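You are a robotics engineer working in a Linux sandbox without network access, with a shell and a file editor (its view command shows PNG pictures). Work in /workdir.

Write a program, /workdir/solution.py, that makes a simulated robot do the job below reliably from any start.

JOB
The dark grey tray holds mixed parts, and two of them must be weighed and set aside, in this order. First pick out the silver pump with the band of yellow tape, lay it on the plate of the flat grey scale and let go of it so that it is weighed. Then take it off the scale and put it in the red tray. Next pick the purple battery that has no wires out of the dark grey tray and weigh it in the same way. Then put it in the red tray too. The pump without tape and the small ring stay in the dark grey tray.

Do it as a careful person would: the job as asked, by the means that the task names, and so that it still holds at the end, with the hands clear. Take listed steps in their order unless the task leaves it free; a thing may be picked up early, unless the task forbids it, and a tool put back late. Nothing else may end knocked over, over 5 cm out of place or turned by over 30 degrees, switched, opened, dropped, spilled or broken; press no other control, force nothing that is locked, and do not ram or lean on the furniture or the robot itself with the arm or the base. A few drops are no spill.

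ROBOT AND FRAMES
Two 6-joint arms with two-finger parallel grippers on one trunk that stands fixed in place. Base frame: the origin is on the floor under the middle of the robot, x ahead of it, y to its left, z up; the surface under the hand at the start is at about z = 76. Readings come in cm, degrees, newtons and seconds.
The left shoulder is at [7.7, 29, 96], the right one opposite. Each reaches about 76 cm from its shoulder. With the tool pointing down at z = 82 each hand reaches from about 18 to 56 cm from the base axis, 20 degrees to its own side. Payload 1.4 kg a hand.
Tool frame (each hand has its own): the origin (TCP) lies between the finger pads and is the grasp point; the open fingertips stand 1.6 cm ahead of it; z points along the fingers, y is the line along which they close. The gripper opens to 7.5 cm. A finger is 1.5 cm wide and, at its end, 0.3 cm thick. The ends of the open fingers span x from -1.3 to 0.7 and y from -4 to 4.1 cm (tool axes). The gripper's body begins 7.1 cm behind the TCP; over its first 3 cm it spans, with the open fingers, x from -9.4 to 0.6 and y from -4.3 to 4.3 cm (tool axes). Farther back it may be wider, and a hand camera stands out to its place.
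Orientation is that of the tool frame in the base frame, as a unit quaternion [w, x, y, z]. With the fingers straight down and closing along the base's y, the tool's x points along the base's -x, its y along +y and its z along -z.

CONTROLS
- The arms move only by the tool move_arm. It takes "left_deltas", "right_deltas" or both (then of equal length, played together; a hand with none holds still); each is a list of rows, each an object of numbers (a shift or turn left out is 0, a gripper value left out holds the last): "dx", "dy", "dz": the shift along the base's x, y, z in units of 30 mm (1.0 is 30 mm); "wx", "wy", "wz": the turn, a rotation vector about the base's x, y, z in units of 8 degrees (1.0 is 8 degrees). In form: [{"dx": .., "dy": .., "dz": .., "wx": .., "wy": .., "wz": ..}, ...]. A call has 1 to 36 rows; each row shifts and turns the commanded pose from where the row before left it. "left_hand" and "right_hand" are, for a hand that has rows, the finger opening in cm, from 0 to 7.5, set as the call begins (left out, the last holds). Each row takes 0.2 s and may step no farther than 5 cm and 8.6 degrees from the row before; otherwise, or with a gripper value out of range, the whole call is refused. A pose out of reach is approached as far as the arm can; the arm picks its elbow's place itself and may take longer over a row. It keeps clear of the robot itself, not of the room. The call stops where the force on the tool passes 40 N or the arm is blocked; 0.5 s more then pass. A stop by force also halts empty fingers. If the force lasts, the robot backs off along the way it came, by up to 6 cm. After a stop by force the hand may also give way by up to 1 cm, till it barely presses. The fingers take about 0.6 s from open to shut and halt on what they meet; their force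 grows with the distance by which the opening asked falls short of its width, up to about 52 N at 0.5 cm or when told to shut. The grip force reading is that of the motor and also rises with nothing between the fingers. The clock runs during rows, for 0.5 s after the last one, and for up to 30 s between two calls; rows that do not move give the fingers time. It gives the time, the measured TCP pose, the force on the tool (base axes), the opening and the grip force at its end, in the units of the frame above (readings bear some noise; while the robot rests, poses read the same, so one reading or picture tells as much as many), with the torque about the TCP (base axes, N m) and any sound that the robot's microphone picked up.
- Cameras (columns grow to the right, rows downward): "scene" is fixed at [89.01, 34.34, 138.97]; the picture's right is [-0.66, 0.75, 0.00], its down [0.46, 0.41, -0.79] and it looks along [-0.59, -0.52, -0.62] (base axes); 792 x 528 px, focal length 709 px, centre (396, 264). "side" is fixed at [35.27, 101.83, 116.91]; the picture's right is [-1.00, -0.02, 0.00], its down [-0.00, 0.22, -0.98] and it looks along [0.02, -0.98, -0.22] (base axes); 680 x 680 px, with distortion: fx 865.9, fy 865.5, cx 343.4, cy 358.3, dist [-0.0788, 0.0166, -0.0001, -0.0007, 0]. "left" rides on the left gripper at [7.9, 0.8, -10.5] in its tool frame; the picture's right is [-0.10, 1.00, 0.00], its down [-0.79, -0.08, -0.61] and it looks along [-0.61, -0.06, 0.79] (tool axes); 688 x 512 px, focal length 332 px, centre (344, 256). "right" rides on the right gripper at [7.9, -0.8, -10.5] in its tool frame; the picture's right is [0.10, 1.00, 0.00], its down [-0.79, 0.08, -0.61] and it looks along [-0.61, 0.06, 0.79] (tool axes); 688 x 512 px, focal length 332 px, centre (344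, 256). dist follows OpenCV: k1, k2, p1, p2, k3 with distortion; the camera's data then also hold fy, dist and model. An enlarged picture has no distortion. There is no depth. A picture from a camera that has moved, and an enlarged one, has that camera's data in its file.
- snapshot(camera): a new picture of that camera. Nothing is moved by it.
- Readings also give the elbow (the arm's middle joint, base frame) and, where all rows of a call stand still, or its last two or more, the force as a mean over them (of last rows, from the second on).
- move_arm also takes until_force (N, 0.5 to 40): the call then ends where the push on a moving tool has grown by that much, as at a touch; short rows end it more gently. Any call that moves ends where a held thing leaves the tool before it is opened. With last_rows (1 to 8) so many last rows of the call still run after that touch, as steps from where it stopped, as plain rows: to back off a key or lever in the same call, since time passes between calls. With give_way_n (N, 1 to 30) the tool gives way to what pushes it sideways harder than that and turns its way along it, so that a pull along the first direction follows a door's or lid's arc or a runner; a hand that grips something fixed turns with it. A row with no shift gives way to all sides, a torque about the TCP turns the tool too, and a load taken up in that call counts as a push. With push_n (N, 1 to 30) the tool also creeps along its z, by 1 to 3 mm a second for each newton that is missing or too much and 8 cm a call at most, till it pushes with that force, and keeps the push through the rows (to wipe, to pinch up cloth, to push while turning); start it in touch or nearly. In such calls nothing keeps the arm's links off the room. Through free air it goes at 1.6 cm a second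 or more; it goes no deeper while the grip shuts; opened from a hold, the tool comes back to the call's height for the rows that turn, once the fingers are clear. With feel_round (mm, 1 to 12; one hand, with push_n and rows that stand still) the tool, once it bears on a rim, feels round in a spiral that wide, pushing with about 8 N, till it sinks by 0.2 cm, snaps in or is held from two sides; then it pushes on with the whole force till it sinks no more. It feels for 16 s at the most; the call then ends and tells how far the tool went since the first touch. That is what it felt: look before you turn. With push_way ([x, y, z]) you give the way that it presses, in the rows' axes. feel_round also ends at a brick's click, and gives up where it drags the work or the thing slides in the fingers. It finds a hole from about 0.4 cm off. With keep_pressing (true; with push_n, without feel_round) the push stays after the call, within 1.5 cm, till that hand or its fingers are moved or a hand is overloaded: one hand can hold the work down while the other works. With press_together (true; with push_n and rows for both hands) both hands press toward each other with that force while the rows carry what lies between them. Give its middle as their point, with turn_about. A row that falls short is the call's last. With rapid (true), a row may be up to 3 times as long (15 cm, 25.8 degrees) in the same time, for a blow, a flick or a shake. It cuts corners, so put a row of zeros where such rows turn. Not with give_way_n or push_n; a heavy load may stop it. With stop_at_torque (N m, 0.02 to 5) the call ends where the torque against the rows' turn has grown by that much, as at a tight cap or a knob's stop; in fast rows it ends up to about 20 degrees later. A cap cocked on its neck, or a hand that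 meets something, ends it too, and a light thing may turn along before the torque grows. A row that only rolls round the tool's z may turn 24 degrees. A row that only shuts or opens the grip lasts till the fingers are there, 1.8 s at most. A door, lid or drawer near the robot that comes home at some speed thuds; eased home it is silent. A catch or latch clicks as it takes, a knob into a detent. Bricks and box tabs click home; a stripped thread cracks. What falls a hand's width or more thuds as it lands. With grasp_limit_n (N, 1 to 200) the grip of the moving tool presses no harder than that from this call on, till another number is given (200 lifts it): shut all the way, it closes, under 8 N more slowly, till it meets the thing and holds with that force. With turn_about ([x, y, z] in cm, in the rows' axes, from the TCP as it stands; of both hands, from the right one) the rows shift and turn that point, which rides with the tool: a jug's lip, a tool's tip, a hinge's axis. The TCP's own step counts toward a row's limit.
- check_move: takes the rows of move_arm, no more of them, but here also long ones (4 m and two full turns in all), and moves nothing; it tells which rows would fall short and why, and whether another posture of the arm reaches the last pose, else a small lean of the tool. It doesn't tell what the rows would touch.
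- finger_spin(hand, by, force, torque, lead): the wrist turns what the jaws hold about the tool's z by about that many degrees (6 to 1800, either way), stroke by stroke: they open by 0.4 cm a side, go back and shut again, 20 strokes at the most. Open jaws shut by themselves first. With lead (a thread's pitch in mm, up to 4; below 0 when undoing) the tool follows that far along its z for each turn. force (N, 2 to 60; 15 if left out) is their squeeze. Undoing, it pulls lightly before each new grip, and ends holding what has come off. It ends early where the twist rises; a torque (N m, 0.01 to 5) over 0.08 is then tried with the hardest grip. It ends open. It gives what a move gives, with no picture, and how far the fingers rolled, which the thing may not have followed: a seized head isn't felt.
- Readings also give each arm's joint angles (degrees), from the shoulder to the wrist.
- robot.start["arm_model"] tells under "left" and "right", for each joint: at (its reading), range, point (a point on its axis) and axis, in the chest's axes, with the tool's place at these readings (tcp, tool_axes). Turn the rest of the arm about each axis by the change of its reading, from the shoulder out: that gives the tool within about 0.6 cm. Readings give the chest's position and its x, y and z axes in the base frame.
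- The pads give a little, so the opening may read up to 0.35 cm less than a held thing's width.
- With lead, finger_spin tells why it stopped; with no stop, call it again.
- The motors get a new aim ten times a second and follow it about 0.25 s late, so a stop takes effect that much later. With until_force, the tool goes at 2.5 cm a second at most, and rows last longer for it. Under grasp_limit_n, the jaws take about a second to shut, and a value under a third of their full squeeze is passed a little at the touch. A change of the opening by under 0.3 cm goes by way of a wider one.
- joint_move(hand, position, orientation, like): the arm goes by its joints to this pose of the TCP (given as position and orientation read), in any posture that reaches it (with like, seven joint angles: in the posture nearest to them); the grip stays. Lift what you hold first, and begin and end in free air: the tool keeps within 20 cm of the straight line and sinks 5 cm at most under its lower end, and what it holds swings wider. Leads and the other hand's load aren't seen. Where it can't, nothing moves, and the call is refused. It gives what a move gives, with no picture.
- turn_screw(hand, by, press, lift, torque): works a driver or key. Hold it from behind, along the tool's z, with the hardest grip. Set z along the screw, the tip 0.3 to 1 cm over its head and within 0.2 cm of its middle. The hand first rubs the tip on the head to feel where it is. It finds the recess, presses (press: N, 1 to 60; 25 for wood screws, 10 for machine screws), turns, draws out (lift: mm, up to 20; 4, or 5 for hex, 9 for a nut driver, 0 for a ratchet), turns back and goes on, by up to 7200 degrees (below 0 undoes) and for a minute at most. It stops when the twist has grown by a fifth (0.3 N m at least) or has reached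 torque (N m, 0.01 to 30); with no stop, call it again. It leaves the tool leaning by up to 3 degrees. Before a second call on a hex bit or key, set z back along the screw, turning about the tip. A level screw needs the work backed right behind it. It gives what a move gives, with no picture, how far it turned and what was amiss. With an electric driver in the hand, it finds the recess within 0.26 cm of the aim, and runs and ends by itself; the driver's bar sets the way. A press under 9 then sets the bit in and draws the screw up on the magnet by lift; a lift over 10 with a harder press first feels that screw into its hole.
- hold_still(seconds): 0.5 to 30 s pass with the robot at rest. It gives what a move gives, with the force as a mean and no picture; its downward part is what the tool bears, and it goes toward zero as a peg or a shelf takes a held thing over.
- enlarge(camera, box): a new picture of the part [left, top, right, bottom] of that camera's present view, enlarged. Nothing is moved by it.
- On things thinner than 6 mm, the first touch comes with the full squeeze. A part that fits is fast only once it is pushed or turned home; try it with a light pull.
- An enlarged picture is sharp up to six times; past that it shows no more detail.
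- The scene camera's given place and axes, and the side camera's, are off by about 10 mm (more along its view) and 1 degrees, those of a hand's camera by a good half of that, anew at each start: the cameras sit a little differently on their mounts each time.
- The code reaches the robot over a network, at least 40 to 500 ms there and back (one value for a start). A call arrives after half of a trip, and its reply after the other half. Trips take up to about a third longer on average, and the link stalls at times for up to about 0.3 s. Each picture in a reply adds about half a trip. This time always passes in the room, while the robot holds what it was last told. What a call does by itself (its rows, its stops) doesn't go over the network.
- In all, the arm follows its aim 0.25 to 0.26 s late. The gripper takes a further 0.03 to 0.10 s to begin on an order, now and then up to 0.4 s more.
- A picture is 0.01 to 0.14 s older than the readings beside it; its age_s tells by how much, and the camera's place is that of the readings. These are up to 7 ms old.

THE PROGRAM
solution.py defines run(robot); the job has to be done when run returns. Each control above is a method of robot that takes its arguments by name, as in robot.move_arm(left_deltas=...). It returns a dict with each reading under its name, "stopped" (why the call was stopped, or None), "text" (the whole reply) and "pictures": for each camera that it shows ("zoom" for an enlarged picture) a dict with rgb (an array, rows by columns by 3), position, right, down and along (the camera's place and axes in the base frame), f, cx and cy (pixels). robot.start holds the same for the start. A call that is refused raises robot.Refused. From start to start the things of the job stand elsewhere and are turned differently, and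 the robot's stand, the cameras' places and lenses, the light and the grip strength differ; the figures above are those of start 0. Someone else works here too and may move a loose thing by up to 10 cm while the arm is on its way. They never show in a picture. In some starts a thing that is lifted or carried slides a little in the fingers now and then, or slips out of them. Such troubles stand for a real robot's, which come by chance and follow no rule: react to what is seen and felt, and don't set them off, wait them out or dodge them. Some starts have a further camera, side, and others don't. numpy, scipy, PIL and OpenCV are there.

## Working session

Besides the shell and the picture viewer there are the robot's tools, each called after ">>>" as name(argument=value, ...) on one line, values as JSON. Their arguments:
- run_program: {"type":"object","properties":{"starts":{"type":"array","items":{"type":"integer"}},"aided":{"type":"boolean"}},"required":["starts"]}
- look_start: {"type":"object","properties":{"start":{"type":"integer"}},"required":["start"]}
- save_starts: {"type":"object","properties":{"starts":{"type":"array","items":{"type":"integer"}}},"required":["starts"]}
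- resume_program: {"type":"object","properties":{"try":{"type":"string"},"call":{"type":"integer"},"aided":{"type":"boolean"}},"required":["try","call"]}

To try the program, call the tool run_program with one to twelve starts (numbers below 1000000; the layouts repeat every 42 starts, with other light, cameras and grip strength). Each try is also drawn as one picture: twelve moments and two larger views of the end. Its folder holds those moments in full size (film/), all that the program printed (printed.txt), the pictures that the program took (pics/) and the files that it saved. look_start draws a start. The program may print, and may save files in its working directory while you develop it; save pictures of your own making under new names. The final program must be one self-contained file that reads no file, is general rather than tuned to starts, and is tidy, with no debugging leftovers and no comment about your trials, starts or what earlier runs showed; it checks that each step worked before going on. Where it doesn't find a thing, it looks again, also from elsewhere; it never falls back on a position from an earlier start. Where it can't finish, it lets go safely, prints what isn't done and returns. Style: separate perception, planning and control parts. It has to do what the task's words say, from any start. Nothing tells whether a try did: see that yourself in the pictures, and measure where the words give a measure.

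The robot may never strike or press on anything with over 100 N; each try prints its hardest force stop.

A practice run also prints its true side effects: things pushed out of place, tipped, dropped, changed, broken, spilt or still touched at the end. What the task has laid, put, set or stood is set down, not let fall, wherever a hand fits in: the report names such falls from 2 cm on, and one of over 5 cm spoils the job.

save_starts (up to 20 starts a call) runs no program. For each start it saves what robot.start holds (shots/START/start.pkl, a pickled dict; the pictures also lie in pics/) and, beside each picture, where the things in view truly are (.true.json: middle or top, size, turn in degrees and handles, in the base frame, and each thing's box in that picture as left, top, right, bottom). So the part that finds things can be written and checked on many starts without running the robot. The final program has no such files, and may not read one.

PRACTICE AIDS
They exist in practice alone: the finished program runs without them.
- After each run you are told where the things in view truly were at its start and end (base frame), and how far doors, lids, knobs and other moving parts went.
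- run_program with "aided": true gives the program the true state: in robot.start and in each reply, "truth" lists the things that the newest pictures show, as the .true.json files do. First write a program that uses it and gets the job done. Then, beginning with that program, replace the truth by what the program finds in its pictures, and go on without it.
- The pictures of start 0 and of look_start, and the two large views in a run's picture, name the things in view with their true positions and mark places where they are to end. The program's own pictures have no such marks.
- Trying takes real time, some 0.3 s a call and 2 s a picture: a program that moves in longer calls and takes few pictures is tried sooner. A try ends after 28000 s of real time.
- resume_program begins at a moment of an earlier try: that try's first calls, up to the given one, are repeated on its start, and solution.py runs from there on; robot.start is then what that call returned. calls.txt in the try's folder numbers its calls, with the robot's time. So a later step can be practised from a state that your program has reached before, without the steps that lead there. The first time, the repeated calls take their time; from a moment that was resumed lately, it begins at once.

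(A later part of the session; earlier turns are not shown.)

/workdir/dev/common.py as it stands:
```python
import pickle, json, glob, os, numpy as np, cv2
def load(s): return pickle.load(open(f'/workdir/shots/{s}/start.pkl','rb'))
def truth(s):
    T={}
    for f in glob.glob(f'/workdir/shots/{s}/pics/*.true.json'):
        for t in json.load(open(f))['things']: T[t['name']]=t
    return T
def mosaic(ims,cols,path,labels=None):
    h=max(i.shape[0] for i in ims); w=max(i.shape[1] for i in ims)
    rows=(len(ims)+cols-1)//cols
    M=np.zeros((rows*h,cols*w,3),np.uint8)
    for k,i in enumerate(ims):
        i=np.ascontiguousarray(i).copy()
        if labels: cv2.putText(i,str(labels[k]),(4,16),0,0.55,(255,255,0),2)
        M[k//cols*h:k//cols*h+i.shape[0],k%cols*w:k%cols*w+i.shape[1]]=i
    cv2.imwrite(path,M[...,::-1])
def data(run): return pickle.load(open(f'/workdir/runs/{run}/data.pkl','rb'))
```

```bash
cd /workdir; cat src/30_perception.py
```

```text
# ======================================================================================================
# Perception
# ======================================================================================================

View = namedtuple('View', 'picture placing outline probes')
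Fit = namedtuple('Fit', 'change support tint shown score')
Sighting = namedtuple('Sighting', 'holder local point score')
HAND_SHARE = np.array([0, 0, 1, 1, 1, 0])


class Picture:
    """A hand camera's picture, with its edges and colours."""
    DIRECTIONS = 12

    def __init__(self, shot):
        self.smooth = cv2.GaussianBlur(shot['rgb'].astype(np.float32), (0, 0), 0.8)
        self.height, self.width = self.smooth.shape[:2]
        self.focal, self.centre = shot['f'], np.array([shot['cx'], shot['cy']]) - 0.5
        self.reported = pose(np.column_stack([shot['right'], shot['down'], shot['along']]), shot['position'])
        self.hidden = np.zeros((self.height, self.width), bool)
        level = 16 * np.sqrt(self.smooth + 8)
        self.gx = cv2.Sobel(level, cv2.CV_32F, 1, 0, scale=1 / 8)
        self.gy = cv2.Sobel(level, cv2.CV_32F, 0, 1, scale=1 / 8)
        xx, yy, xy = (self.gx ** 2).mean(2), (self.gy ** 2).mean(2), (self.gx * self.gy).mean(2)
        self.contrast, self.angle = np.sqrt(xx + yy), np.arctan2(2 * xy, xx - yy) / 2
        self.faint = max(1.5, 2 * float(np.median(self.contrast)))
        dx, dy = [(16 * self.contrast * part(self.angle)).astype(np.int16) for part in (np.cos, np.sin)]
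        self.edges = cv2.Canny(dx, dy, 16 * self.faint, 32 * self.faint, L2gradient=True) > 0

    def masked(self, hidden):
        """The same picture with more pixels left out."""
        other = object.__new__(Picture)
        other.__dict__ = {**self.__dict__, 'hidden': self.hidden | hidden}
        other.__dict__.pop('edge_distance', None)
        return other

    @cached_property
    def edge_distance(self):
        """For each direction, the distance from every pixel to the nearest edge of that direction."""
        maps = np.empty((self.DIRECTIONS, self.height, self.width), np.float32)
        rows, columns = np.nonzero(self.edges & ~self.hidden)
        for k in range(self.DIRECTIONS):
            alike = np.cos(2 * (self.angle[rows, columns] - k * np.pi / self.DIRECTIONS)) > np.cos(np.radians(32))
            blank = np.ones((self.height, self.width), np.uint8)
            blank[rows[alike], columns[alike]] = 0
            maps[k] = np.minimum(cv2.distanceTransform(blank, cv2.DIST_L2, 3), 999)
        return maps

    @cached_property
    def colours(self):
        """For each colour that matters, how surely each pixel has it (0 to 1)."""
        r, g, b = cv2.split(self.smooth)
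        total = r + g + b + 30
        green = ramp((g - r) / total, 0.02, 0.08) * ramp((g - b) / total, -0.06, -0.02)
        grey = (1 - green) * (1 - ramp((np.maximum(r, b) - np.minimum(r, b)) / total, 0.1, 0.16))
        maps = {'green': green, 'grey': grey, 'pale': grey * ramp(total / 3, 70, 110),
                'red': ramp((r - np.maximum(g, b)) / total, 0.1, 0.18)}
        maps['yellow'] = ramp((np.minimum(r, g) - b) / (r + 30), 0.2, 0.36) * ((g > 0.62 * r) & (r > 0.88 * g))
        maps['purple'] = ramp((b - g) / (b + 30), 0.07, 0.15) * ((r > g) & (b > 0.85 * r))
        return maps | {'not ' + name: 1 - image for name, image in maps.items()}

    def pixels(self, points):
        """Pixel places of points given in the camera's frame."""
        return self.centre + self.focal * points[..., :2] / np.maximum(points[..., 2:], 0.5)

    def on_level(self, camera, pixels, z):
        """The points at height z that these pixels show."""
        rays = np.c_[(pixels - self.centre) / self.focal, np.ones(len(pixels))] @ camera[:3, :3].T
        return camera[:3, 3] + rays * (z - camera[2, 3]) / np.minimum(rays[:, 2:], -1e-3)

    def index(self, pixels):
        """Row, column and visibility of pixel places."""
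        column = np.clip(pixels[..., 0] + 0.5, 0, self.width - 1).astype(int)
        row = np.clip(pixels[..., 1] + 0.5, 0, self.height - 1).astype(int)
        inside = (column > 1) & (column < self.width - 2) & (row > 1) & (row < self.height - 2)
        return row, column, inside & ~self.hidden[row, column]

    def cover(self, placing, lumps, margin):
        """Mask of the pixels that these convex pieces take up."""
        mask = np.zeros((self.height, self.width), np.uint8)
        for lump in lumps:
            pixels = np.clip(self.pixels(apply(placing, lump)), -4000, 4000)
            cv2.fillConvexPoly(mask, cv2.convexHull(np.rint(pixels).astype(np.int32)), 1)
        return cv2.dilate(mask, np.ones((2 * margin + 1,) * 2, np.uint8)) > 0

    def draw(self, placing, outline):
        """Pixel places and edge normals of an outline that `placing` puts into the camera's frame."""
        here = self.pixels(apply(placing, outline[:, :3]))
        ahead = self.pixels(apply(placing, outline[:, :3] + 0.05 * outline[:, 3:])) - here
        return here, unit(ahead[..., ::-1] * [1, -1])

    def nearness(self, placing, outline, reach):
        """For each outline point, how near an edge of its direction lies (0 to 1), and whether it is in view."""
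        here, normal = self.draw(placing, outline)
        row, column, seen = self.index(here)
        k = np.rint(np.arctan2(normal[..., 1], normal[..., 0]) * self.DIRECTIONS / np.pi).astype(int)
        near = 1 / (1 + (self.edge_distance[k % self.DIRECTIONS, row, column] / reach) ** 2)
        return np.where(seen, near, 0.4), seen

    def tint(self, placing, probes, unseen=0.5):
        """How well the probes' points have their colours (0 to 1)."""
        shares = [np.zeros(placing.shape[:-2])] if not probes else []
        for points, image in probes:
            row, column, seen = self.index(self.pixels(apply(placing, points)))
            weight = np.where(seen, 1, unseen)
            shares.append((weight * np.where(seen, image[row, column], 0.5)).sum(-1) / (weight.sum(-1) + 0.01))
        return np.mean(shares, 0)

    def edge_offsets(self, here, normal, reach):
        """Signed distance along each normal to the likeliest edge, and that edge's weight."""
        steps = np.arange(-2 * reach - 1, 2 * reach + 1.01, 0.5)
        probe = np.clip(here[:, None] + steps[:, None] * normal[:, None], -9, 9999).astype(np.float32)
        gx, gy = [cv2.remap(g, probe[..., 0], probe[..., 1], cv2.INTER_CUBIC) for g in (self.gx, self.gy)]
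        nx, ny = normal[:, 0, None, None], normal[:, 1, None, None]
        across = np.sqrt(((gx * nx + gy * ny) ** 2).mean(2))
        along = np.sqrt(((gy * nx - gx * ny) ** 2).mean(2))
        before, middle, after = across[:, :-2], across[:, 1:-1], across[:, 2:]
        peak = (middle > before) & (middle >= after) & (middle > self.faint) & (middle > 2 * along[:, 1:-1])
        place = steps[1:-1] + 0.25 * (after - before) / np.maximum(2 * middle - before - after, 1e-6)
        weight = peak * middle / (middle + 3 * self.faint) / (1 + (place / reach) ** 2) ** 2
        each, best = np.arange(len(here)), weight.argmax(1)
        weight = weight[each, best] * self.index(here)[2]
        return np.where(weight > 0, place[each, best], 0), weight


def agreement(views, changes, reach):
    """How well the edges and colours agree with each of the changed poses."""
    total = 0
    for picture, placing, outline, probes in views:
        poses = placing(changes)
        total = total + picture.nearness(poses, outline, reach)[0].mean(-1) + 0.6 * picture.tint(poses, probes)
    return total / len(views)


def fit(views, spread, rounds=9, crowd=400):
    """The likeliest change of a pose, given the edges and colours in some pictures.

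    In each view, placing(changes) gives the shape's poses in the camera's frame. `spread` is the size of
    change expected beforehand. An annealed random search is followed by least squares.
    """
    spread = np.asarray(spread, float)
    size, rng = len(spread), np.random.default_rng(0)

    def slopes(view, change):
        trials = change + np.vstack([np.zeros(size), 0.01 * np.diag(spread)])
        here, normal = view.picture.draw(view.placing(trials), view.outline)
        return here[0], normal[0], 100 * ((here[1:] - here[0]) * normal[0]).sum(-1).T

    def rate(changes, reach):
        return agreement(views, changes, reach) - 0.004 * ((changes / spread) ** 2).sum(-1)

    def polish(change):
        for reach in (2, 1.5, 1.2, 1, 1):
            stiffness, pull = np.eye(size), -change / spread
            for view in views:
                here, normal, slope = slopes(view, change)
                offset, weight = view.picture.edge_offsets(here, normal, reach)
                stiffness = stiffness + 0.5 * slope.T @ (slope * weight[:, None])
                pull = pull + 0.5 * slope.T @ (offset * weight)
            change = change + spread * np.linalg.solve(stiffness, pull)
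        near, seen = np.hstack([view.picture.nearness(view.placing(change), view.outline, 1.5) for view in views])
        tint = np.mean([view.picture.tint(view.placing(change), view.probes, unseen=0.01) for view in views])
        return Fit(change, (near > 0.5).sum() / max(seen.sum(), 20), tint, seen.mean(), rate(change, 1.0))

    moves = []
    for view in views:
        here, _, slope = slopes(view, np.zeros(size))
        moves.append(slope[view.picture.index(here)[2]])
    moves = np.vstack(moves)
    if len(moves) < 12:
        return Fit(np.zeros(size), 0.0, 0.0, 0.0, 0.0)
    metric = moves.T @ moves / len(moves)
    changes = spread * rng.normal(size=(3 * crowd, size)) * rng.uniform(0.3, 1.4, (3 * crowd, 1))
    for reach in np.geomspace(np.clip(0.35 * np.sqrt(np.trace(metric)), 2, 12), 1.5, rounds):
        best = changes[np.argsort(-rate(changes, reach))[:crowd // 10]]
        shake = np.linalg.cholesky(inv(metric * size / reach ** 2 + 4 * np.eye(size)))
        steps = rng.normal(size=(crowd, size)) @ shake.T * rng.uniform(0.3, 1.8, (crowd, 1))
        changes = np.vstack([best, np.repeat(best, 10, 0) + spread * steps])
    leaders = changes[np.argsort(-rate(changes, 1.5))[:24:6]]
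    return max(map(polish, leaders), key=lambda result: result.score)


def towards(places, eye):
    """The poses of a cylinder, rolled so that their z points to the eye."""
    x, position = places[..., :3, 0], places[..., :3, 3]
    y = unit(np.cross(eye - position, x))
    return pose(np.stack([x, y, np.cross(x, y)], -1), position)


def lying(change):
    """Transform for [x, y, z, yaw, pitch]."""
    return flat_pose(*np.moveaxis(change[..., :4], -1, 0)) @ spin(1, change[..., 4])


class Eye:
    """A hand's camera. It knows how it sits on the gripper, and how far the hand is off its readings."""

    def __init__(self, tool, picture):
        self.reported_mount = self.mount = inv(tool) @ picture.reported
        self.error = np.zeros(6)
        self.anchor = self.anchored_at = None

    def read_tool(self, picture):
        return picture.reported @ inv(self.reported_mount)

    def camera(self, picture):
        return corrected(self.read_tool(picture), self.error) @ self.mount

    def calibrate(self, pictures):
        """Finds the camera's true place from the wide-open fingers in its pictures."""
        def placing(change):
            return inv(corrected(self.reported_mount, change))

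        result = fit([View(picture, placing, finger_outline(WIDE_OPEN), []) for picture in pictures],
                     [0.5, 0.5, 0.5, 0.35, 0.35, 0.35])
        self.mount = corrected(self.reported_mount, result.change)
        return result.support > 0.7

    def past_gripper(self, picture, opening):
        return picture.masked(picture.cover(inv(self.mount), gripper_lumps(opening), 3))

    # ---- trays and scale ----

    def _fit_fixture(self, picture, fixture, guess, looseness):
        """Fits the hand's error in height and tilt together with the fixture's place and heading."""
        tool = self.read_tool(picture)
        distance, angle = apart(tool, self.anchored_at) if self.anchor else (99, 99)
        sag, tilt = min(0.55, 0.12 + 0.02 * distance + 0.004 * angle), min(2.5, 0.4 + 0.05 * distance + 0.02 * angle)
        spread = np.hypot([sag, sag, sag, tilt, tilt, tilt], np.array([1, 1, 0, 0, 0, 3]) * looseness)
        eye = (inv(guess) @ self.camera(picture))[:3, 3]

        def placing(change):
            camera = corrected(tool, self.error + change * HAND_SHARE) @ self.mount
            return inv(camera) @ corrected(guess, change * (1 - HAND_SHARE))

        probes = [(points, picture.colours[colour]) for points, colour in fixture.probes(eye)]
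        result = fit([View(picture, placing, fixture.outline(eye), probes)], spread)
        signature = [(points, picture.colours[colour]) for points, colour in fixture.signature(eye)]
        return result._replace(tint=picture.tint(placing(result.change), signature[:1], unseen=0.01))

    def _accept(self, picture, fixture, guess, result):
        self.error = self.error + result.change * HAND_SHARE
        self.anchor, self.anchored_at = fixture, self.read_tool(picture)
        fixture.place = corrected(guess, result.change * (1 - HAND_SHARE))

    def track(self, picture, fixture):
        """Finds a fixture near its known place, and corrects the hand's pose by it."""
        for looseness in (0.15, 0.9) if self.anchor is fixture else (0.9,):
            result = self._fit_fixture(picture, fixture, fixture.place, looseness)
            if result.support > 0.62 and result.tint > 0.55 and result.shown > 0.2:
                self._accept(picture, fixture, fixture.place, result)
                return True
        return False

    def detect(self, picture, fixture):
        """Finds a fixture anywhere in the picture."""
        found = [(self._fit_fixture(picture, fixture, guess, 1.2), guess) for guess in self._scan(picture, fixture)]
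        found = [(result, guess) for result, guess in found
                 if result.support > 0.8 and result.tint > 0.62 and result.shown > 0.62]
        if not found:
            return False
        result, guess = max(found, key=lambda entry: entry[0].score)
        known = fixture.place
        self._accept(picture, fixture, guess, result)
        if isinstance(fixture, Scale):
            reverse = self._button_contrast(picture, fixture) < 0
        else:
            reverse = known is not None and known[:3, 0] @ fixture.place[:3, 0] < 0
        if reverse:
            fixture.place = fixture.place @ spin(2, 180)
        return True

    def _scan(self, picture, fixture):
        """A few likely places for a fixture, by a coarse sweep over the bench."""
        camera = self.camera(picture)
        middles = grid(np.arange(15, 80, 1.4), np.arange(-65, 65, 1.4), [BENCH_Z])
        middles = middles[norm(middles - camera[:3, 3], axis=1) < 75]
        above = np.array([0, 0, 40.0])
        signature = [(points, picture.colours[colour]) for points, colour in fixture.signature(above)]
        core = [(grid([-3.5, 0, 3.5], [-3.5, 0, 3.5], [fixture.height]), signature[0][1])]
        filled = picture.tint(inv(camera) @ pose(position=middles), core, unseen=1)
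        middles = middles[np.argsort(-filled)[:min(2000, int((filled > 0.62).sum()))]]
        if not len(middles):
            return []
        spot, yaw = grid(np.arange(len(middles)), np.arange(0, 180, 9)).T
        places = flat_pose(*middles[spot.astype(int)].T, yaw)
        poses = inv(camera) @ places
        score = (picture.nearness(poses, fixture.ring(-0.1, step=1.2), 5)[0].mean(-1)
                 + picture.tint(poses, signature, unseen=1))
        guesses = []
        while len(guesses) < 3 and score.max() > 1.15:
            guesses.append(places[score.argmax()])
            score[norm(places[:, :3, 3] - guesses[-1][:3, 3], axis=1) < 4] = 0
        return guesses

    def _button_contrast(self, picture, scale):
        """Above 0 if the dark tare button lies at the scale's -x end; unseen, it is taken to face the robot."""
        shades = []
        for place in (scale.place, scale.place @ spin(2, 180)):
            placing = inv(self.camera(picture)) @ place
            points = [rounded_box([size, size], 0.9 * size, 0, 0.3)[:, :3] + scale.button for size in (0.65, 1.7)]
            (row, column, seen), (ring_row, ring_column, _) = [picture.index(picture.pixels(apply(placing, each)))
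                                                               for each in points]
            ratio = np.median(picture.smooth[row, column]) / (np.median(picture.smooth[ring_row, ring_column]) + 1)
            shades.append(ratio if seen.all() else 0.85)
        return shades[1] - shades[0] + 0.05 * scale.place[:2, 0] @ unit(scale.place[:2, 3])

    # ---- parts ----

    @staticmethod
    def _part_view(picture, camera, part, place):
        eye = camera[:3, 3]
        outline = part.outline(apply(inv(towards(place, eye)), eye[None])[0] if place.ndim == 2 else UP)
        return View(picture, lambda change: inv(camera) @ towards(place @ lying(change), eye), outline,
                    [(points, picture.colours[colour]) for points, colour in part.probes()])

    @staticmethod
    def _patches(picture, part):
        """The largest patches of the part's colour: their middle pixels and their areas."""
        mask = ((picture.colours[part.colour] > 0.9) & ~picture.hidden).astype(np.uint8)
        mask = cv2.morphologyEx(mask, cv2.MORPH_CLOSE, np.ones((3, 3), np.uint8))
        _, _, stats, middles = cv2.connectedComponentsWithStats(mask)
        return [(middles[k], stats[k, cv2.CC_STAT_AREA]) for k in 1 + np.argsort(-stats[1:, cv2.CC_STAT_AREA])[:12]]

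    def _within(self, picture, holder):
        """The picture without what a tray's own walls hide."""
        if not isinstance(holder, Tray):
            return picture
        mouth = holder.ring(-holder.wall, step=0.2)[:, :3]
        return picture.masked(~picture.cover(inv(self.camera(picture)) @ holder.place, [mouth], 0))

    def track_part(self, picture, part, sure_of_height=True, may_be_hidden=False):
        """Finds a part near its known place."""
        picture, camera = self._within(picture, part.holder), self.camera(picture)
        level = abs(part.local[2, 0]) < 0.05 and sure_of_height
        result = fit([self._part_view(picture, camera, part, part.place)],
                     [0.4, 0.4, 0.03 if level else 0.4, 5, 0.3 if level else 3])
        if result.shown < 0.25:
            return may_be_hidden
        if result.support < 0.4 or result.tint < 0.66:
            return False
        part.local = part.local @ lying(result.change)
        if level:
            part.local[2, 3] = (part.local[2, 3] + 3 * (part.holder.floor + part.radius)) / 4
        return True

    def detect_part(self, picture, part, holders):
        """All sightings of a part in the picture, the best first."""
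        camera, sightings = self.camera(picture), []
        for pixel, area in self._patches(picture, part):
            holder = next(each for each in holders if self._shows(picture, pixel, each))
            height = BENCH_Z + holder.floor + part.radius
            spot = picture.on_level(camera, pixel[None], height + 0.3 * part.radius)[0]
            whole = 2 * part.radius * np.ptp(part.coloured) * (picture.focal / norm(spot - camera[:3, 3])) ** 2
            if not 0.08 * whole < area < 3 * whole or norm(spot - camera[:3, 3]) > 60 or any(
                    norm(each.point - spot[:2]) < 2.6 for each in sightings):
                continue
            inside = self._within(picture, holder)
            offsets = np.linspace(-1, 1, 7)
            dx, dy, yaw = grid(offsets, offsets, np.arange(0, 360 if part.nozzle else 180, 10)).T
            places = flat_pose(spot[0] + dx, spot[1] + dy, height, yaw) @ flat_pose(-np.mean(part.coloured), 0, 0, 0)
            score = agreement([self._part_view(inside, camera, part, places)], np.zeros(5), 3)
            trials = []
            for spread in ([0.35, 0.35, 0.03, 6, 0.3], [0.35, 0.35, 0.03, 6, 0.3], [0.7, 0.7, 0.8, 10, 10]):
                if len(trials) < 2:
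                    guess = places[score.argmax()]
                    score[np.cos(np.radians(yaw - yaw[score.argmax()])) > 0.8] = 0
                else:
                    guess = max(trials, key=lambda trial: trial[0].score)[1]
                result = fit([self._part_view(inside, camera, part, guess)], spread, rounds=6, crowd=200)
                trials.append((result._replace(score=result.score - 0.25 * (len(trials) == 2)), guess))
            result, guess = max(trials, key=lambda trial: trial[0].score)
            place = guess @ lying(result.change)
            if result.support > 0.45 and result.tint > 0.68 and result.shown > 0.4 and not (
                    holder is Bench and self._wired(picture, part, place, holders)):
                sightings.append(Sighting(holder, inv(holder.place) @ place, place[:2, 3], result.score))
        return sorted(sightings, key=lambda each: -each.score)

    def _shows(self, picture, pixel, holder):
        """Whether the pixel looks into this tray, or onto this scale or bench."""
        if holder is Bench:
            return True
        spot = picture.on_level(self.camera(picture), pixel[None], BENCH_Z + max(holder.height, holder.floor + 0.8))
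        return bool((np.abs(apply(inv(holder.place), spot)[0, :2]) < holder.half).all())

    def _wired(self, picture, part, place, holders):
        """Whether a red lead starts at one of the part's ends."""
        camera = self.camera(picture)
        r, g, b = cv2.split(picture.smooth)
        lead = (r - np.maximum(g, b) > 0.12 * r + 6) & ~picture.hidden
        for tray in holders:
            if isinstance(tray, Tray):
                box = np.vstack([tray.ring(0.7, z)[:, :3] for z in (0, tray.height)])
                lead &= ~picture.cover(inv(camera) @ tray.place, [box], 2)
        ends = [part.skin([side * part.half, side * (part.half + 2)], np.arange(0, 360, 45), 0.2) for side in (1, -1)]
        pixels_per_cm = picture.focal / norm(place[:3, 3] - camera[:3, 3])
        return not part.nozzle and (lead & picture.cover(inv(camera) @ place, ends, 1)).sum() > 0.04 * pixels_per_cm ** 2

    def held_part(self, picture, part, hold):
        """The tool's pose in the frame of the part that it holds; unchanged if the part can't be made out."""
        place = inv(hold)
        view = self._part_view(picture, self.mount, part, place)
        near, far = fit([view], [0.5, 0.06, 0.25, 1, 5]), fit([view], [1.2, 0.06, 0.6, 1, 16])
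        result = far if far.score > near.score + 0.08 else near
        return inv(place @ lying(result.change)) if result.support > 0.5 and result.tint > 0.5 else hold

    def clutter(self, picture, part):
        """Points that cover whatever else lies round a part, in its holder's frame."""
        camera, holder = self.camera(picture), part.holder
        free = picture.hidden | picture.cover(inv(camera) @ part.place, part.lumps(), 5)
        for z in (holder.floor, holder.height) if isinstance(holder, Tray) else ():
            free |= ~picture.cover(inv(camera) @ holder.place, [holder.ring(-holder.wall - 0.35, z)[:, :3]], 0)
        edges = picture.edges & (picture.contrast > 5 * picture.faint) & ~free
        pixels_per_cm = picture.focal / norm(part.place[:3, 3] - camera[:3, 3])
        disc = cv2.getStructuringElement(cv2.MORPH_ELLIPSE, (int(1.8 * pixels_per_cm) | 1,) * 2)
        _, blobs, stats, _ = cv2.connectedComponentsWithStats(cv2.morphologyEx(np.uint8(edges), cv2.MORPH_CLOSE, disc))
        rows, columns = np.nonzero((blobs > 0) & (stats[blobs, cv2.CC_STAT_AREA] > 0.5 * pixels_per_cm ** 2) & ~free)
        points = picture.on_level(camera, np.c_[columns, rows], BENCH_Z + holder.floor + 1.2)
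        points = apply(inv(holder.place), points[norm(points - part.place[:3, 3], axis=1) < 8])
        return points[:0 if isinstance(holder, Scale) else None, :2]
```

```bash
cd /workdir; cat src/devlog.py; cat dev/gp.py; cat dev/rp.py; ls runs/022_start8 | head -20
```

```text
# ---- development log ----
import pickle as _pk, time as _tm, traceback as _tb
_L = open('log.txt', 'w')
_S = dict(t=0, truth={}, n=0, shots=[], calls=[], moves=[], last=None)
np.set_printoptions(precision=2, suppress=True, linewidth=220)
def _log(*a):
    print('%6.1f' % _S['t'], *a, file=_L, flush=True)
def _yaw(T): return np.degrees(np.arctan2(T[1, 0], T[0, 0]))
def _p(T): return '(%.2f %.2f %.2f y%.1f p%.1f)' % (*T[:3, 3], _yaw(T), np.degrees(np.arcsin(np.clip(T[2, 0], -1, 1))))
_N = {'dark grey tray': 'pump tray', 'red tray': 'reject tray', 'scale': 'bench scale', 'taped pump': 'yellow-taped pump', 'bare battery': 'bare battery cell'}
def _true(o):
    t = _S['truth'].get(_N.get(o.name))
    if o is Bench: return Bench.place
    if not t: return None
    if isinstance(o, Part): return flat_pose(*t['centre'], t['yaw']) @ flat_pose(-1.29 if o.nozzle else 0, 0, 0, 0)
    return flat_pose(*t['centre'][:2], BENCH_Z, t['yaw'] + 90)
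def _cmp(o, holder=None, local=None):
    T = _true(o)
    if T is None: return ''
    if isinstance(o, Part):
        H = _true(holder)
        if H is None: return ''
        if H[:3, 0] @ holder.place[:3, 0] < 0: H = H @ spin(2, 180)
        return 'TRUE ' + _p(inv(H) @ T)
    return 'TRUE ' + _p(T)
class _R:
    def __init__(s, r): s.r = r; s.start = r.start; s.Refused = r.Refused; s._t(r.start)
    def _t(s, rep):
        _S['t'] = rep.get('t', _S['t']); _S['last'] = rep
        for t in rep.get('truth') or []: _S['truth'][t['name']] = t
    def __getattr__(s, n):
        def f(**k):
            rep = getattr(s.r, n)(**k); _S['n'] += 1; s._t(rep)
            odd = [l for l in rep.get('text', '').split('\n') if not l.startswith(('t:', 'left_', 'right_', 'chest', 'left joints', 'right joints', 'truth')) and n != 'snapshot' and len(l) < 400]
            if odd: _log('#%d' % _S['n'], n, 'TEXT', odd)
            return rep
        return f
def _wrap(cls, name, after):
    o = getattr(cls, name)
    def f(self, *a, **k):
        t0 = _tm.process_time(); pre = _state(self, a) if cls is Eye else None; _F.clear() if cls is Eye else None
        r = o(self, *a, **k)
        after(self, a, r, _tm.process_time() - t0)
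        if pre: _S['calls'].append((name, pre, _state(self, a), _S['n'], dict(_S['truth'])))
        return r
    setattr(cls, name, f)
def _obj(o):
    if isinstance(o, Picture): return ('pic', o.k, np.packbits(o.hidden))
    if isinstance(o, Part): return ('part', o.name, _obj(o.holder), None if o.local is None else o.local.copy())
    if isinstance(o, (Tray, Scale)) or o is Bench: return ('fix', o.name, o.place)
    if isinstance(o, list): return [_obj(x) for x in o]
    return o
def _state(e, a): return dict(eye={k: _obj(v) for k, v in e.__dict__.items()}, args=[_obj(x) for x in a])
_pi = Picture.__init__
def _pinit(self, shot):
    _pi(self, shot); self.k = len(_S['shots'])
    _S['shots'].append({**shot, 'rgb': cv2.imencode('.png', shot['rgb'])[1]})
Picture.__init__ = _pinit
_F = []
_fit = fit
def fit(*a, **k):
    r = _fit(*a, **k); _F.append('%.0f/%.0f/%.0f' % (100 * r.support, 100 * r.tint, 100 * r.shown)); return r
_wrap(Eye, 'calibrate', lambda s, a, r, t: _log('calibrate', r, _F, difference(s.mount, s.reported_mount)))
for _n in ('track', 'detect'):
    _wrap(Eye, _n, lambda s, a, r, t, _n=_n: _log(' ', _n, 'pic%d' % a[0].k, a[1].name, r, ' '.join(_F), *((_p(a[1].place), _cmp(a[1]), 'err', s.error) if r else ()), '%.1fs' % t))
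_wrap(Eye, 'track_part', lambda s, a, r, t: _log('  track_part', 'pic%d' % a[0].k, r, ' '.join(_F), _p(a[1].local), _cmp(a[1], a[1].holder)))
_wrap(Eye, 'detect_part', lambda s, a, r, t: _log('  detect_part', 'pic%d' % a[0].k, a[1].name, ' '.join(_F), *[(x[0].name, _p(x[1]), _cmp(a[1], x[0])) for x in r], '%.1fs' % t))
_wrap(Eye, 'held_part', lambda s, a, r, t: _log('  held_part', 'pic%d' % a[0].k, ' '.join(_F), 'KEPT' if r is a[2] else _p(a[2] @ inv(r))))
_wrap(Eye, 'clutter', lambda s, a, r, t: _log('  clutter', len(r)))
def _ori(T):
    R = T[:3, :3] @ DOWN[:3, :3]; y, r, p = Rotation.from_matrix(R).as_euler('ZXY', degrees=True); return '[%.2f %.2f %.2f yaw%.1f roll%.1f pitch%.1f]' % (*T[:3, 3], y, r, -p)
_wrap(Planner, 'grasp', lambda s, a, r, t: _log('PLAN grasp', a[0].name, '->', a[1].name, r and (r.hand.name, _ori(r.approach), 'open %.2f' % r.opening, r.hand.arm.joints(a[0].place @ r.approach)), '%.1fs' % t))
_wrap(Planner, 'laying', lambda s, a, r, t: _log('PLAN laying', a[2].name, None if r is None else (_p(r), _ori(a[2].place @ r @ a[0].hold), a[0].arm.joints(a[2].place @ r @ a[0].hold)), '%.1fs' % t))
_wrap(Hand, 'follow', lambda s, a, r, t: _log('#%d' % _S['n'], s.name[0], len(a[0]), _ori(s.place), 'lag', difference(s.read, s.command), 'w%.2f' % s.width, 'g%.0f' % _S['last'][s.name + '_gripper_force'], 'F', np.round(_S['last'][s.name + '_wrist_force'])))
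_wrap(Hand, 'follow', lambda s, a, r, t: _S['moves'].append((s.name, _S['n'], s.arm.joints(np.array(a[0])), s.arm.joints(s.read), s.load and s.load.name)))
def _enter(cls, name):
    o = getattr(cls, name)
    def f(self, *a, **k):
        _log('>', name, *[x.name if hasattr(x, 'name') else _ori(x) if getattr(x, 'shape', 0) == (4, 4) else x for x in a if not isinstance(x, Picture)])
        return o(self, *a, **k)
    setattr(cls, name, f)
_wrap(Planner, 'escape', lambda s, a, r, t: _log('PLAN escape', r))
for _n in ('deliver', 'pick', 'lay', 'locate', 'find', 'look_at', 'put_back', 'rests_on'): _enter(Job, _n)
for _n in ('touch_down', 'nudge', 'park', 'sink', 'lift_off'): _enter(Hand, _n)
def _watch(s, a, r, t):
    if 'truth' in s.robot.start:
        s.robot.snapshot(camera=s.name)
        _log('   WATCH', r, *[(n[:6], _S['truth'][n]['centre'], _S['truth'][n]['yaw']) for n in ('yellow-taped pump', 'bare battery cell', 'bare pump') if n in _S['truth']])
for _n in ('set_fingers', 'rise', 'touch_down', 'lift_off'): _wrap(Hand, _n, _watch)
_si = Setback.__init__
def _sinit(s, *a): _si(s, *a); _log('SETBACK', *a)
Setback.__init__ = _sinit
_run = run
def run(robot):
    try:
        _run(_R(robot))
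    except Exception:
        _log(_tb.format_exc()); raise
    finally:
        _log('END'); _pk.dump(dict(shots=_S['shots'], calls=_S['calls']), open('log.pkl', 'wb')); _pk.dump(_S['moves'], open('moves.pkl', 'wb'))
"""Replays the grasp planning of logged runs."""
from rp import *
import sys,types,time
def ori(T):
    R = T[:3, :3] @ DOWN[:3, :3]; y, r, p = Rotation.from_matrix(R).as_euler('ZXY', degrees=True); return '[%.2f %.2f y%.0f r%.0f p%.0f]' % (*T[:2, 3], y, r, -p)
for run in sys.argv[1:]:
    s=int(run.split('start')[1]); S=load(s%42); J=Job(types.SimpleNamespace(start=S)); sc=J.scene
    for c in calls(run,'clutter'):
        e,a=state(run,c[1]); P,part=a[:2]
        if part.holder.name!='dark grey tray': continue
        T=c[4]
        for n,f in (('bench scale',sc.scale),('reject tray',sc.target)): f.place=flat_pose(*T[n]['centre'][:2],76,T[n]['yaw']+90)
        sc.source.place=part.holder.place; p=[x for x in sc.parts if x.name==part.name][0]
        for x in sc.parts: x.holder=None
        p.holder=sc.source; p.local=part.local; cl=e.clutter(P,part); t=time.time()
        g=J.planner.grasp(p,sc.scale,cl); W=p.place@g.approach
        print(run,P.k,p.name,g.hand.name,ori(g.approach),'open %.2f'%g.opening,'e%.0f'%g.hand.arm.joints(W)[2],
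          ['wall %.2f cl %.2f'%(J.planner.clearance(q:=apply(W,finger_skin(k)+[0,k*g.opening/2,0]),p,p.holder).min(),clutter_distance(q,p.holder,cl)) for k in (1,-1)],J.planner.escape(p.place@g.hold,p,cl),'%.1fs'%(time.time()-t))
"""Replay of logged perception calls."""
from common import *; from sol import *; import sol
np.set_printoptions(precision=2,suppress=True,linewidth=220)
_C={}
def log(run):
    if run not in _C:
        _C.clear(); _C[run]=pickle.load(open(f'/workdir/runs/{run}/log.pkl','rb'))
    return _C[run]
def shot(run,k):
    s=dict(log(run)['shots'][k]); s['rgb']=cv2.imdecode(s['rgb'],1); return s
def state(run,st):
    sc=Scene(); named={o.name:o for o in sc.fixtures+sc.parts+[Bench]}
    def ob(o):
        if isinstance(o,list): return [ob(x) for x in o]
        if isinstance(o,tuple) and o and isinstance(o[0],str):
            if o[0]=='pic':
                P=Picture(shot(run,o[1])); P.k=o[1]; P.hidden=np.unpackbits(o[2]).reshape(P.hidden.shape)>0; return P
            x=named[o[1]]
            if o[0]=='fix':
                if x is not Bench: x.place=o[2]
            else: x.holder=ob(o[2]); x.local=o[3]
            return x
        return o
    e=object.__new__(Eye); e.__dict__.update({k:ob(v) for k,v in st['eye'].items()})
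    return e,[ob(a) for a in st['args']]
def calls(run,name=None,pic=None):
    return [c for c in log(run)['calls'] if (name is None or c[0]==name) and (pic is None or (isinstance(c[1]['args'][0],tuple) and c[1]['args'][0][1]==pic))]
def dots(im,P,placing,pts,col,Z=1):
    for u,v in P.pixels(apply(placing,pts[:,:3])):
        cv2.circle(im,(int(((u+.5)*Z-.5)*8),int(((v+.5)*Z-.5)*8)),6,col,-1,cv2.LINE_AA,3)
def overlay(run,pic,Z=1,crop=None,post=True):
    im=cv2.resize(shot(run,pic)['rgb'],None,fx=Z,fy=Z,interpolation=cv2.INTER_CUBIC); c0=None
    for c in calls(run,pic=pic):
        e,a=state(run,c[2] if post else c[1]); P=a[0]; o=a[1]; cam=e.camera(P)
        if c[0]=='held_part':
            pl=inv(e.mount)@towards(inv(a[2]),e.mount[:3,3]); dots(im,P,pl,o.outline(inv(pl)[:3,3]),(0,255,0),Z); c0=P.pixels(pl[:3,3])
        elif isinstance(o,Part):
            if o.holder is not None:
                pl=inv(cam)@towards(o.place,cam[:3,3]); dots(im,P,pl,o.outline(inv(pl)[:3,3]),(0,255,0),Z); c0=P.pixels(pl[:3,3])
        elif o.place is not None: dots(im,P,inv(cam)@o.place,o.outline((inv(o.place)@cam)[:3,3]),(0,255,255),Z)
    if crop and c0 is not None:
        x,y=np.clip(c0*Z-crop/2,0,np.array(im.shape[1::-1])-crop).astype(int); im=im[y:y+crop,x:x+crop]
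    return im
def show(items,cols=3,Z=1,crop=None,path='/tmp/a.png',scale=1):
    ims=[overlay(r,k,Z,crop) for r,k in items]
    if scale!=1: ims=[cv2.resize(i,None,fx=scale,fy=scale,interpolation=cv2.INTER_AREA) for i in ims]
    mosaic(ims,cols,path,[f'{r} {k}' for r,k in items])
if __name__=='__main__':
    import sys
    items=[];opt=dict()
    for a in sys.argv[1:]:
        if '=' in a: k,v=a.split('='); opt[k]=eval(v)
        elif '_' in a: run=a
        else: items.append((run,int(a)))
    show(items,**opt)
calls.txt
film
film.png
log.pkl
log.txt
moves.pkl
pics
printed.txt
solution.py
```

```bash
cd /workdir/dev; python3 gp.py 022_start8 022_start25 022_start26; grep -n "" ../runs/022_start8/log.txt | awk '/#15[0-9] |#16[0-9] |#17[0-9] |#18[0-3] /{f=1} f{print} /#184 /{exit}' | cut -c1-230 | head -70; python3 rp.py 022_start8 43 44 cols=2 Z=2 crop=700
```

```text
022_start8 9 taped pump right [-0.72 0.11 y0 r-5 p30] open 3.54 e52 ['wall 3.21 cl 1.25', 'wall 0.71 cl 3.00'] [-1.59  0.15 -0.  ] 1.1s
022_start8 38 bare battery right [-1.31 0.46 y0 r-15 p30] open 2.43 e46 ['wall 1.75 cl 1.37', 'wall 0.37 cl 2.63'] [-0.  -0.4  0. ] 1.8s
022_start25 8 taped pump right [-0.72 0.11 y0 r-5 p30] open 3.54 e54 ['wall 3.16 cl 1.15', 'wall 0.77 cl 3.00'] [-1.59  0.13  0.  ] 2.0s
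022_start25 39 bare battery right [-0.86 0.46 y0 r-15 p30] open 2.13 e49 ['wall 1.87 cl 1.03', 'wall 0.45 cl 2.23'] [ 0.03 -1.6   0.  ] 2.5s
022_start26 7 taped pump right [-0.72 0.11 y0 r-5 p30] open 3.54 e55 ['wall 3.26 cl 1.21', 'wall 0.78 cl 3.00'] [-1.6   0.08  0.  ] 2.3s
022_start26 35 bare battery right [-1.31 0.46 y0 r-15 p30] open 2.13 e46 ['wall 1.65 cl 1.49', 'wall 0.47 cl 3.00'] [ 0.09 -1.6   0.  ] 2.5s
251: 221.1 #151 l 12 [48.60 9.70 88.75 yaw-67.3 roll0.2 pitch15.0] lag [-0.17 -0.18  0.12  0.04 -0.2   0.15] w7.47 g0 F [-1. -0.  0.]
252: 221.1   detect pic38 dark grey tray True 92/69/95 56/64/94 52/81/77 (50.23 7.51 76.00 y-0.4 p0.0) TRUE (50.00 7.00 76.00 y0.0 p0.0) err [ 0.    0.    0.08  1.73 -1.5   0.  ] 2.1s
253: 221.1   detect_part pic38 bare battery 61/56/100 20/64/100 72/81/100 75/77/100 77/76/100 76/74/100 70/89/84 22/65/77 77/88/85 61/60/100 31/57/100 61/60/100 ('dark grey tray', '(5.39 0.06 1.02 y90.3 p-0.0)', 'TRUE (5.40 -0.10 
254: 221.1   clutter 2468
255: 221.1 PLAN grasp bare battery -> scale ('right', '[-0.86 0.46 1.42 yaw0.0 roll-15.0 pitch30.0]', 'open 2.43', array([ 35.67,  69.39,  44.35,  36.76,  74.03, -54.1 ])) 1.6s
256: 221.1 > park
257: 230.7 #153 l 14 [27.21 41.01 97.95 yaw-0.5 roll-0.1 pitch-0.1] lag [ 0.21  0.01 -0.05 -0.11  0.1  -0.46] w7.47 g0 F [6. 2. 2.]
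258: 235.5 #154 r 20 [53.06 6.44 86.18 yaw89.5 roll-14.9 pitch29.8] lag [-0.16 -0.23  0.53 -0.17  0.13 -0.47] w2.40 g0 F [-5. -3. -0.]
259: 235.5   track pic39 dark grey tray True 92/83/96 (50.08 7.00 76.00 y1.2 p0.0) TRUE (50.00 7.00 76.00 y0.0 p0.0) err [ 0.    0.   -0.14 -2.17 -0.61  0.  ] 0.8s
260: 235.5   track_part pic39 True 87/91/100 (5.40 -0.16 1.02 y91.3 p0.1) TRUE (5.40 -0.10 1.00 y-89.0 p0.0)
261: 235.5 > nudge [53.85 6.02 82.94 yaw92.5 roll-15.0 pitch30.1]
262: 238.6 #156 r 5 [54.20 6.20 83.35 yaw92.6 roll-15.7 pitch30.5] lag [ 0.07  0.09  0.94  0.34 -0.72 -0.08] w2.40 g0 F [0. 0. 2.]
263: 238.6   track pic40 dark grey tray True 90/85/89 (50.22 6.75 76.00 y0.9 p0.0) TRUE (50.00 7.00 76.00 y0.0 p0.0) err [ 0.    0.   -0.16 -2.25 -0.59  0.  ] 0.7s
264: 238.6   track_part pic40 True 89/94/88 (5.40 -0.19 1.02 y91.1 p0.1) TRUE (5.40 -0.10 1.00 y-89.0 p0.0)
265: 238.6 > nudge [53.88 5.72 83.33 yaw91.9 roll-15.0 pitch30.1]
266: 240.9 #158 r 2 [53.76 5.60 82.61 yaw92.3 roll-14.5 pitch29.7] lag [-0.38 -0.09 -1.23 -0.76  0.92  0.68] w2.40 g0 F [ 1.  2. -2.]
267: 240.9   track pic41 dark grey tray True 90/84/90 (50.26 6.75 76.00 y0.8 p0.0) TRUE (50.00 7.00 76.00 y0.0 p0.0) err [ 0.    0.   -0.23 -2.29 -0.62  0.  ] 0.8s
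268: 240.9   track_part pic41 True 89/91/81 (5.40 -0.18 1.02 y91.2 p0.2) TRUE (5.40 -0.10 1.00 y-89.0 p0.0)
269: 240.9 > nudge [54.14 5.73 82.54 yaw92.0 roll-15.0 pitch30.2]
270: 243.5 #160 r 2 [54.22 5.68 82.81 yaw91.8 roll-15.1 pitch30.3] lag [-0.01  0.02  0.49 -0.05 -0.47  0.4 ] w2.40 g0 F [-4. -2.  0.]
271: 243.5   track pic42 dark grey tray True 92/83/88 (50.21 6.77 76.00 y0.8 p0.0) TRUE (50.00 7.00 76.00 y0.0 p0.0) err [ 0.    0.   -0.16 -2.26 -0.62  0.  ] 0.7s
272: 243.5   track_part pic42 True 89/90/81 (5.40 -0.19 1.02 y91.3 p0.3) TRUE (5.40 -0.10 1.00 y-89.0 p0.0)
273: 243.5 > nudge [54.75 5.75 80.04 yaw92.0 roll-15.0 pitch30.3]
274: 246.3 #162 r 4 [54.65 5.59 80.05 yaw91.6 roll-14.7 pitch30.3] lag [-0.15 -0.13  0.5   0.   -0.06 -0.21] w2.40 g0 F [-6. -2.  1.]
275: 246.3   track pic43 dark grey tray True 89/80/73 (50.22 6.77 76.00 y0.9 p0.0) TRUE (50.00 7.00 76.00 y0.0 p0.0) err [ 0.    0.   -0.16 -2.19 -0.59  0.  ] 0.7s
276: 246.3   track_part pic43 True 90/78/55 (5.38 -0.15 1.02 y90.6 p0.3) TRUE (5.40 -0.10 1.00 y-89.0 p0.0)
277: 246.3 > sink [54.98 5.81 79.14 yaw91.4 roll-15.0 pitch30.3] 0.15
278: 248.4 #164 r 1 [54.72 5.64 79.63 yaw91.6 roll-14.6 pitch30.2] lag [-0.2  -0.08  0.41 -0.16  0.08 -0.18] w2.40 g0 F [-7. -4.  1.]
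279: 249.6 #165 r 1 [54.78 5.71 79.56 yaw91.8 roll-14.9 pitch30.3] lag [-0.23 -0.02  0.48 -0.08 -0.22 -0.01] w2.40 g0 F [-14.  -8.   1.]
280: 250.6 #166 r 1 [55.02 5.73 79.48 yaw91.9 roll-15.1 pitch30.3] lag [-0.05  0.    0.51 -0.09 -0.42  0.1 ] w2.40 g0 F [-0. -0.  1.]
281: 251.6 #167 r 1 [55.01 5.72 79.44 yaw91.8 roll-15.0 pitch30.3] lag [-0.04 -0.01  0.57 -0.07 -0.38 -0.05] w2.40 g0 F [-5. -2.  1.]
282: 252.6 #168 r 1 [55.01 5.72 79.44 yaw91.8 roll-15.0 pitch30.3] lag [-0.02 -0.01  0.65 -0.07 -0.38 -0.05] w2.40 g0 F [-5. -2.  1.]
283: 253.6 #169 r 1 [55.04 5.73 79.21 yaw91.8 roll-14.9 pitch30.3] lag [ 0.02  0.    0.5  -0.08 -0.22 -0.01] w2.40 g0 F [-5. -4.  1.]
284: 253.6   track pic44 dark grey tray True 91/78/62 (50.20 6.77 76.00 y1.0 p0.0) TRUE (50.00 7.00 76.00 y0.0 p0.0) err [ 0.    0.   -0.16 -2.17 -0.62  0.  ] 0.6s
285: 253.6   track_part pic44 True 91/78/45 (5.40 -0.14 1.02 y90.4 p0.3) TRUE (5.40 -0.10 1.00 y-89.0 p0.0)
286: 253.6 > sink [55.16 5.84 78.44 yaw91.3 roll-15.0 pitch30.3] 0.08
287: 255.8 #171 r 1 [55.10 5.69 79.15 yaw91.8 roll-15.1 pitch30.3] lag [ 0.04 -0.04  0.72 -0.07 -0.38 -0.05] w2.40 g0 F [-4. -2.  1.]
288: 256.7 #172 r 1 [55.20 5.78 78.98 yaw91.7 roll-15.4 pitch30.5] lag [ 0.11  0.05  0.82  0.11 -0.71 -0.04] w2.40 g0 F [-2. -0.  2.]
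289: 257.7 #173 r 1 [55.16 5.73 78.68 yaw91.8 roll-15.1 pitch30.3] lag [ 0.08  0.    0.71 -0.07 -0.38 -0.05] w2.40 g0 F [-2. -1.  1.]
290: 258.7 #174 r 1 [55.16 5.72 78.67 yaw91.8 roll-15.1 pitch30.3] lag [ 0.08 -0.01  0.77 -0.07 -0.38 -0.05] w2.40 g0 F [-2. -0.  1.]
291: 259.7 #175 r 1 [55.18 5.75 78.57 yaw91.8 roll-15.2 pitch30.5] lag [ 0.1   0.02  0.75  0.11 -0.56  0.  ] w2.40 g0 F [1. 1. 1.]
292: 260.6 #176 r 1 [55.19 5.73 78.52 yaw91.8 roll-15.2 pitch30.4] lag [ 0.11  0.    0.77  0.02 -0.48  0.02] w2.40 g0 F [-2.  0.  2.]
293: 262.8 #177 r 5 [55.20 5.75 78.31 yaw91.8 roll-15.3 pitch30.6] lag [ 0.12  0.02  0.56  0.19 -0.63 -0.01] w1.28 g34 F [-6. -4.  1.]
294: 262.8    WATCH None ('yellow', [59.0, -37.1, 77.5], 2.0) ('bare b', [55.3, 6.9, 77.0], -90.0) ('bare p', [49.4, 7.6, 77.5], 1.0)
295: 262.8 PLAN escape [ 0.01 -0.4  -0.  ]
296: 262.8 > lift_off
297: 263.9 #179 r 1 [55.31 5.81 78.37 yaw91.7 roll-15.6 pitch30.7] lag [ 0.14  0.02  0.27  0.18 -0.68 -0.  ] w1.28 g33 F [2. 1. 1.]
298: 264.9 #180 r 1 [55.14 5.72 78.35 yaw91.8 roll-15.2 pitch30.4] lag [-0.12 -0.13 -0.1  -0.36  0.09  0.01] w1.28 g34 F [-6. -3.  0.]
299: 265.9 #181 r 1 [55.18 5.72 78.39 yaw91.8 roll-15.3 pitch30.6] lag [-0.17 -0.19 -0.41 -0.39  0.22 -0.01] w1.28 g34 F [-2. -1. -1.]
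300: 266.9 #182 r 1 [55.17 5.73 78.37 yaw91.8 roll-15.4 pitch30.6] lag [-0.27 -0.24 -0.78 -0.48  0.4   0.05] w1.28 g34 F [ 2.  2. -1.]
301: 267.9 #183 r 1 [55.15 5.84 78.52 yaw91.8 roll-15.4 pitch30.6] lag [-0.37 -0.18 -0.98 -0.67  0.68  0.05] w1.28 g34 F [-4. -2. -0.]
302: 269.2 #184 r 1 [55.27 5.90 78.90 yaw91.9 roll-15.5 pitch30.7] lag [-0.34 -0.18 -0.95 -0.77  0.86  0.12] w1.28 g34 F [10.  6. -1.]
```

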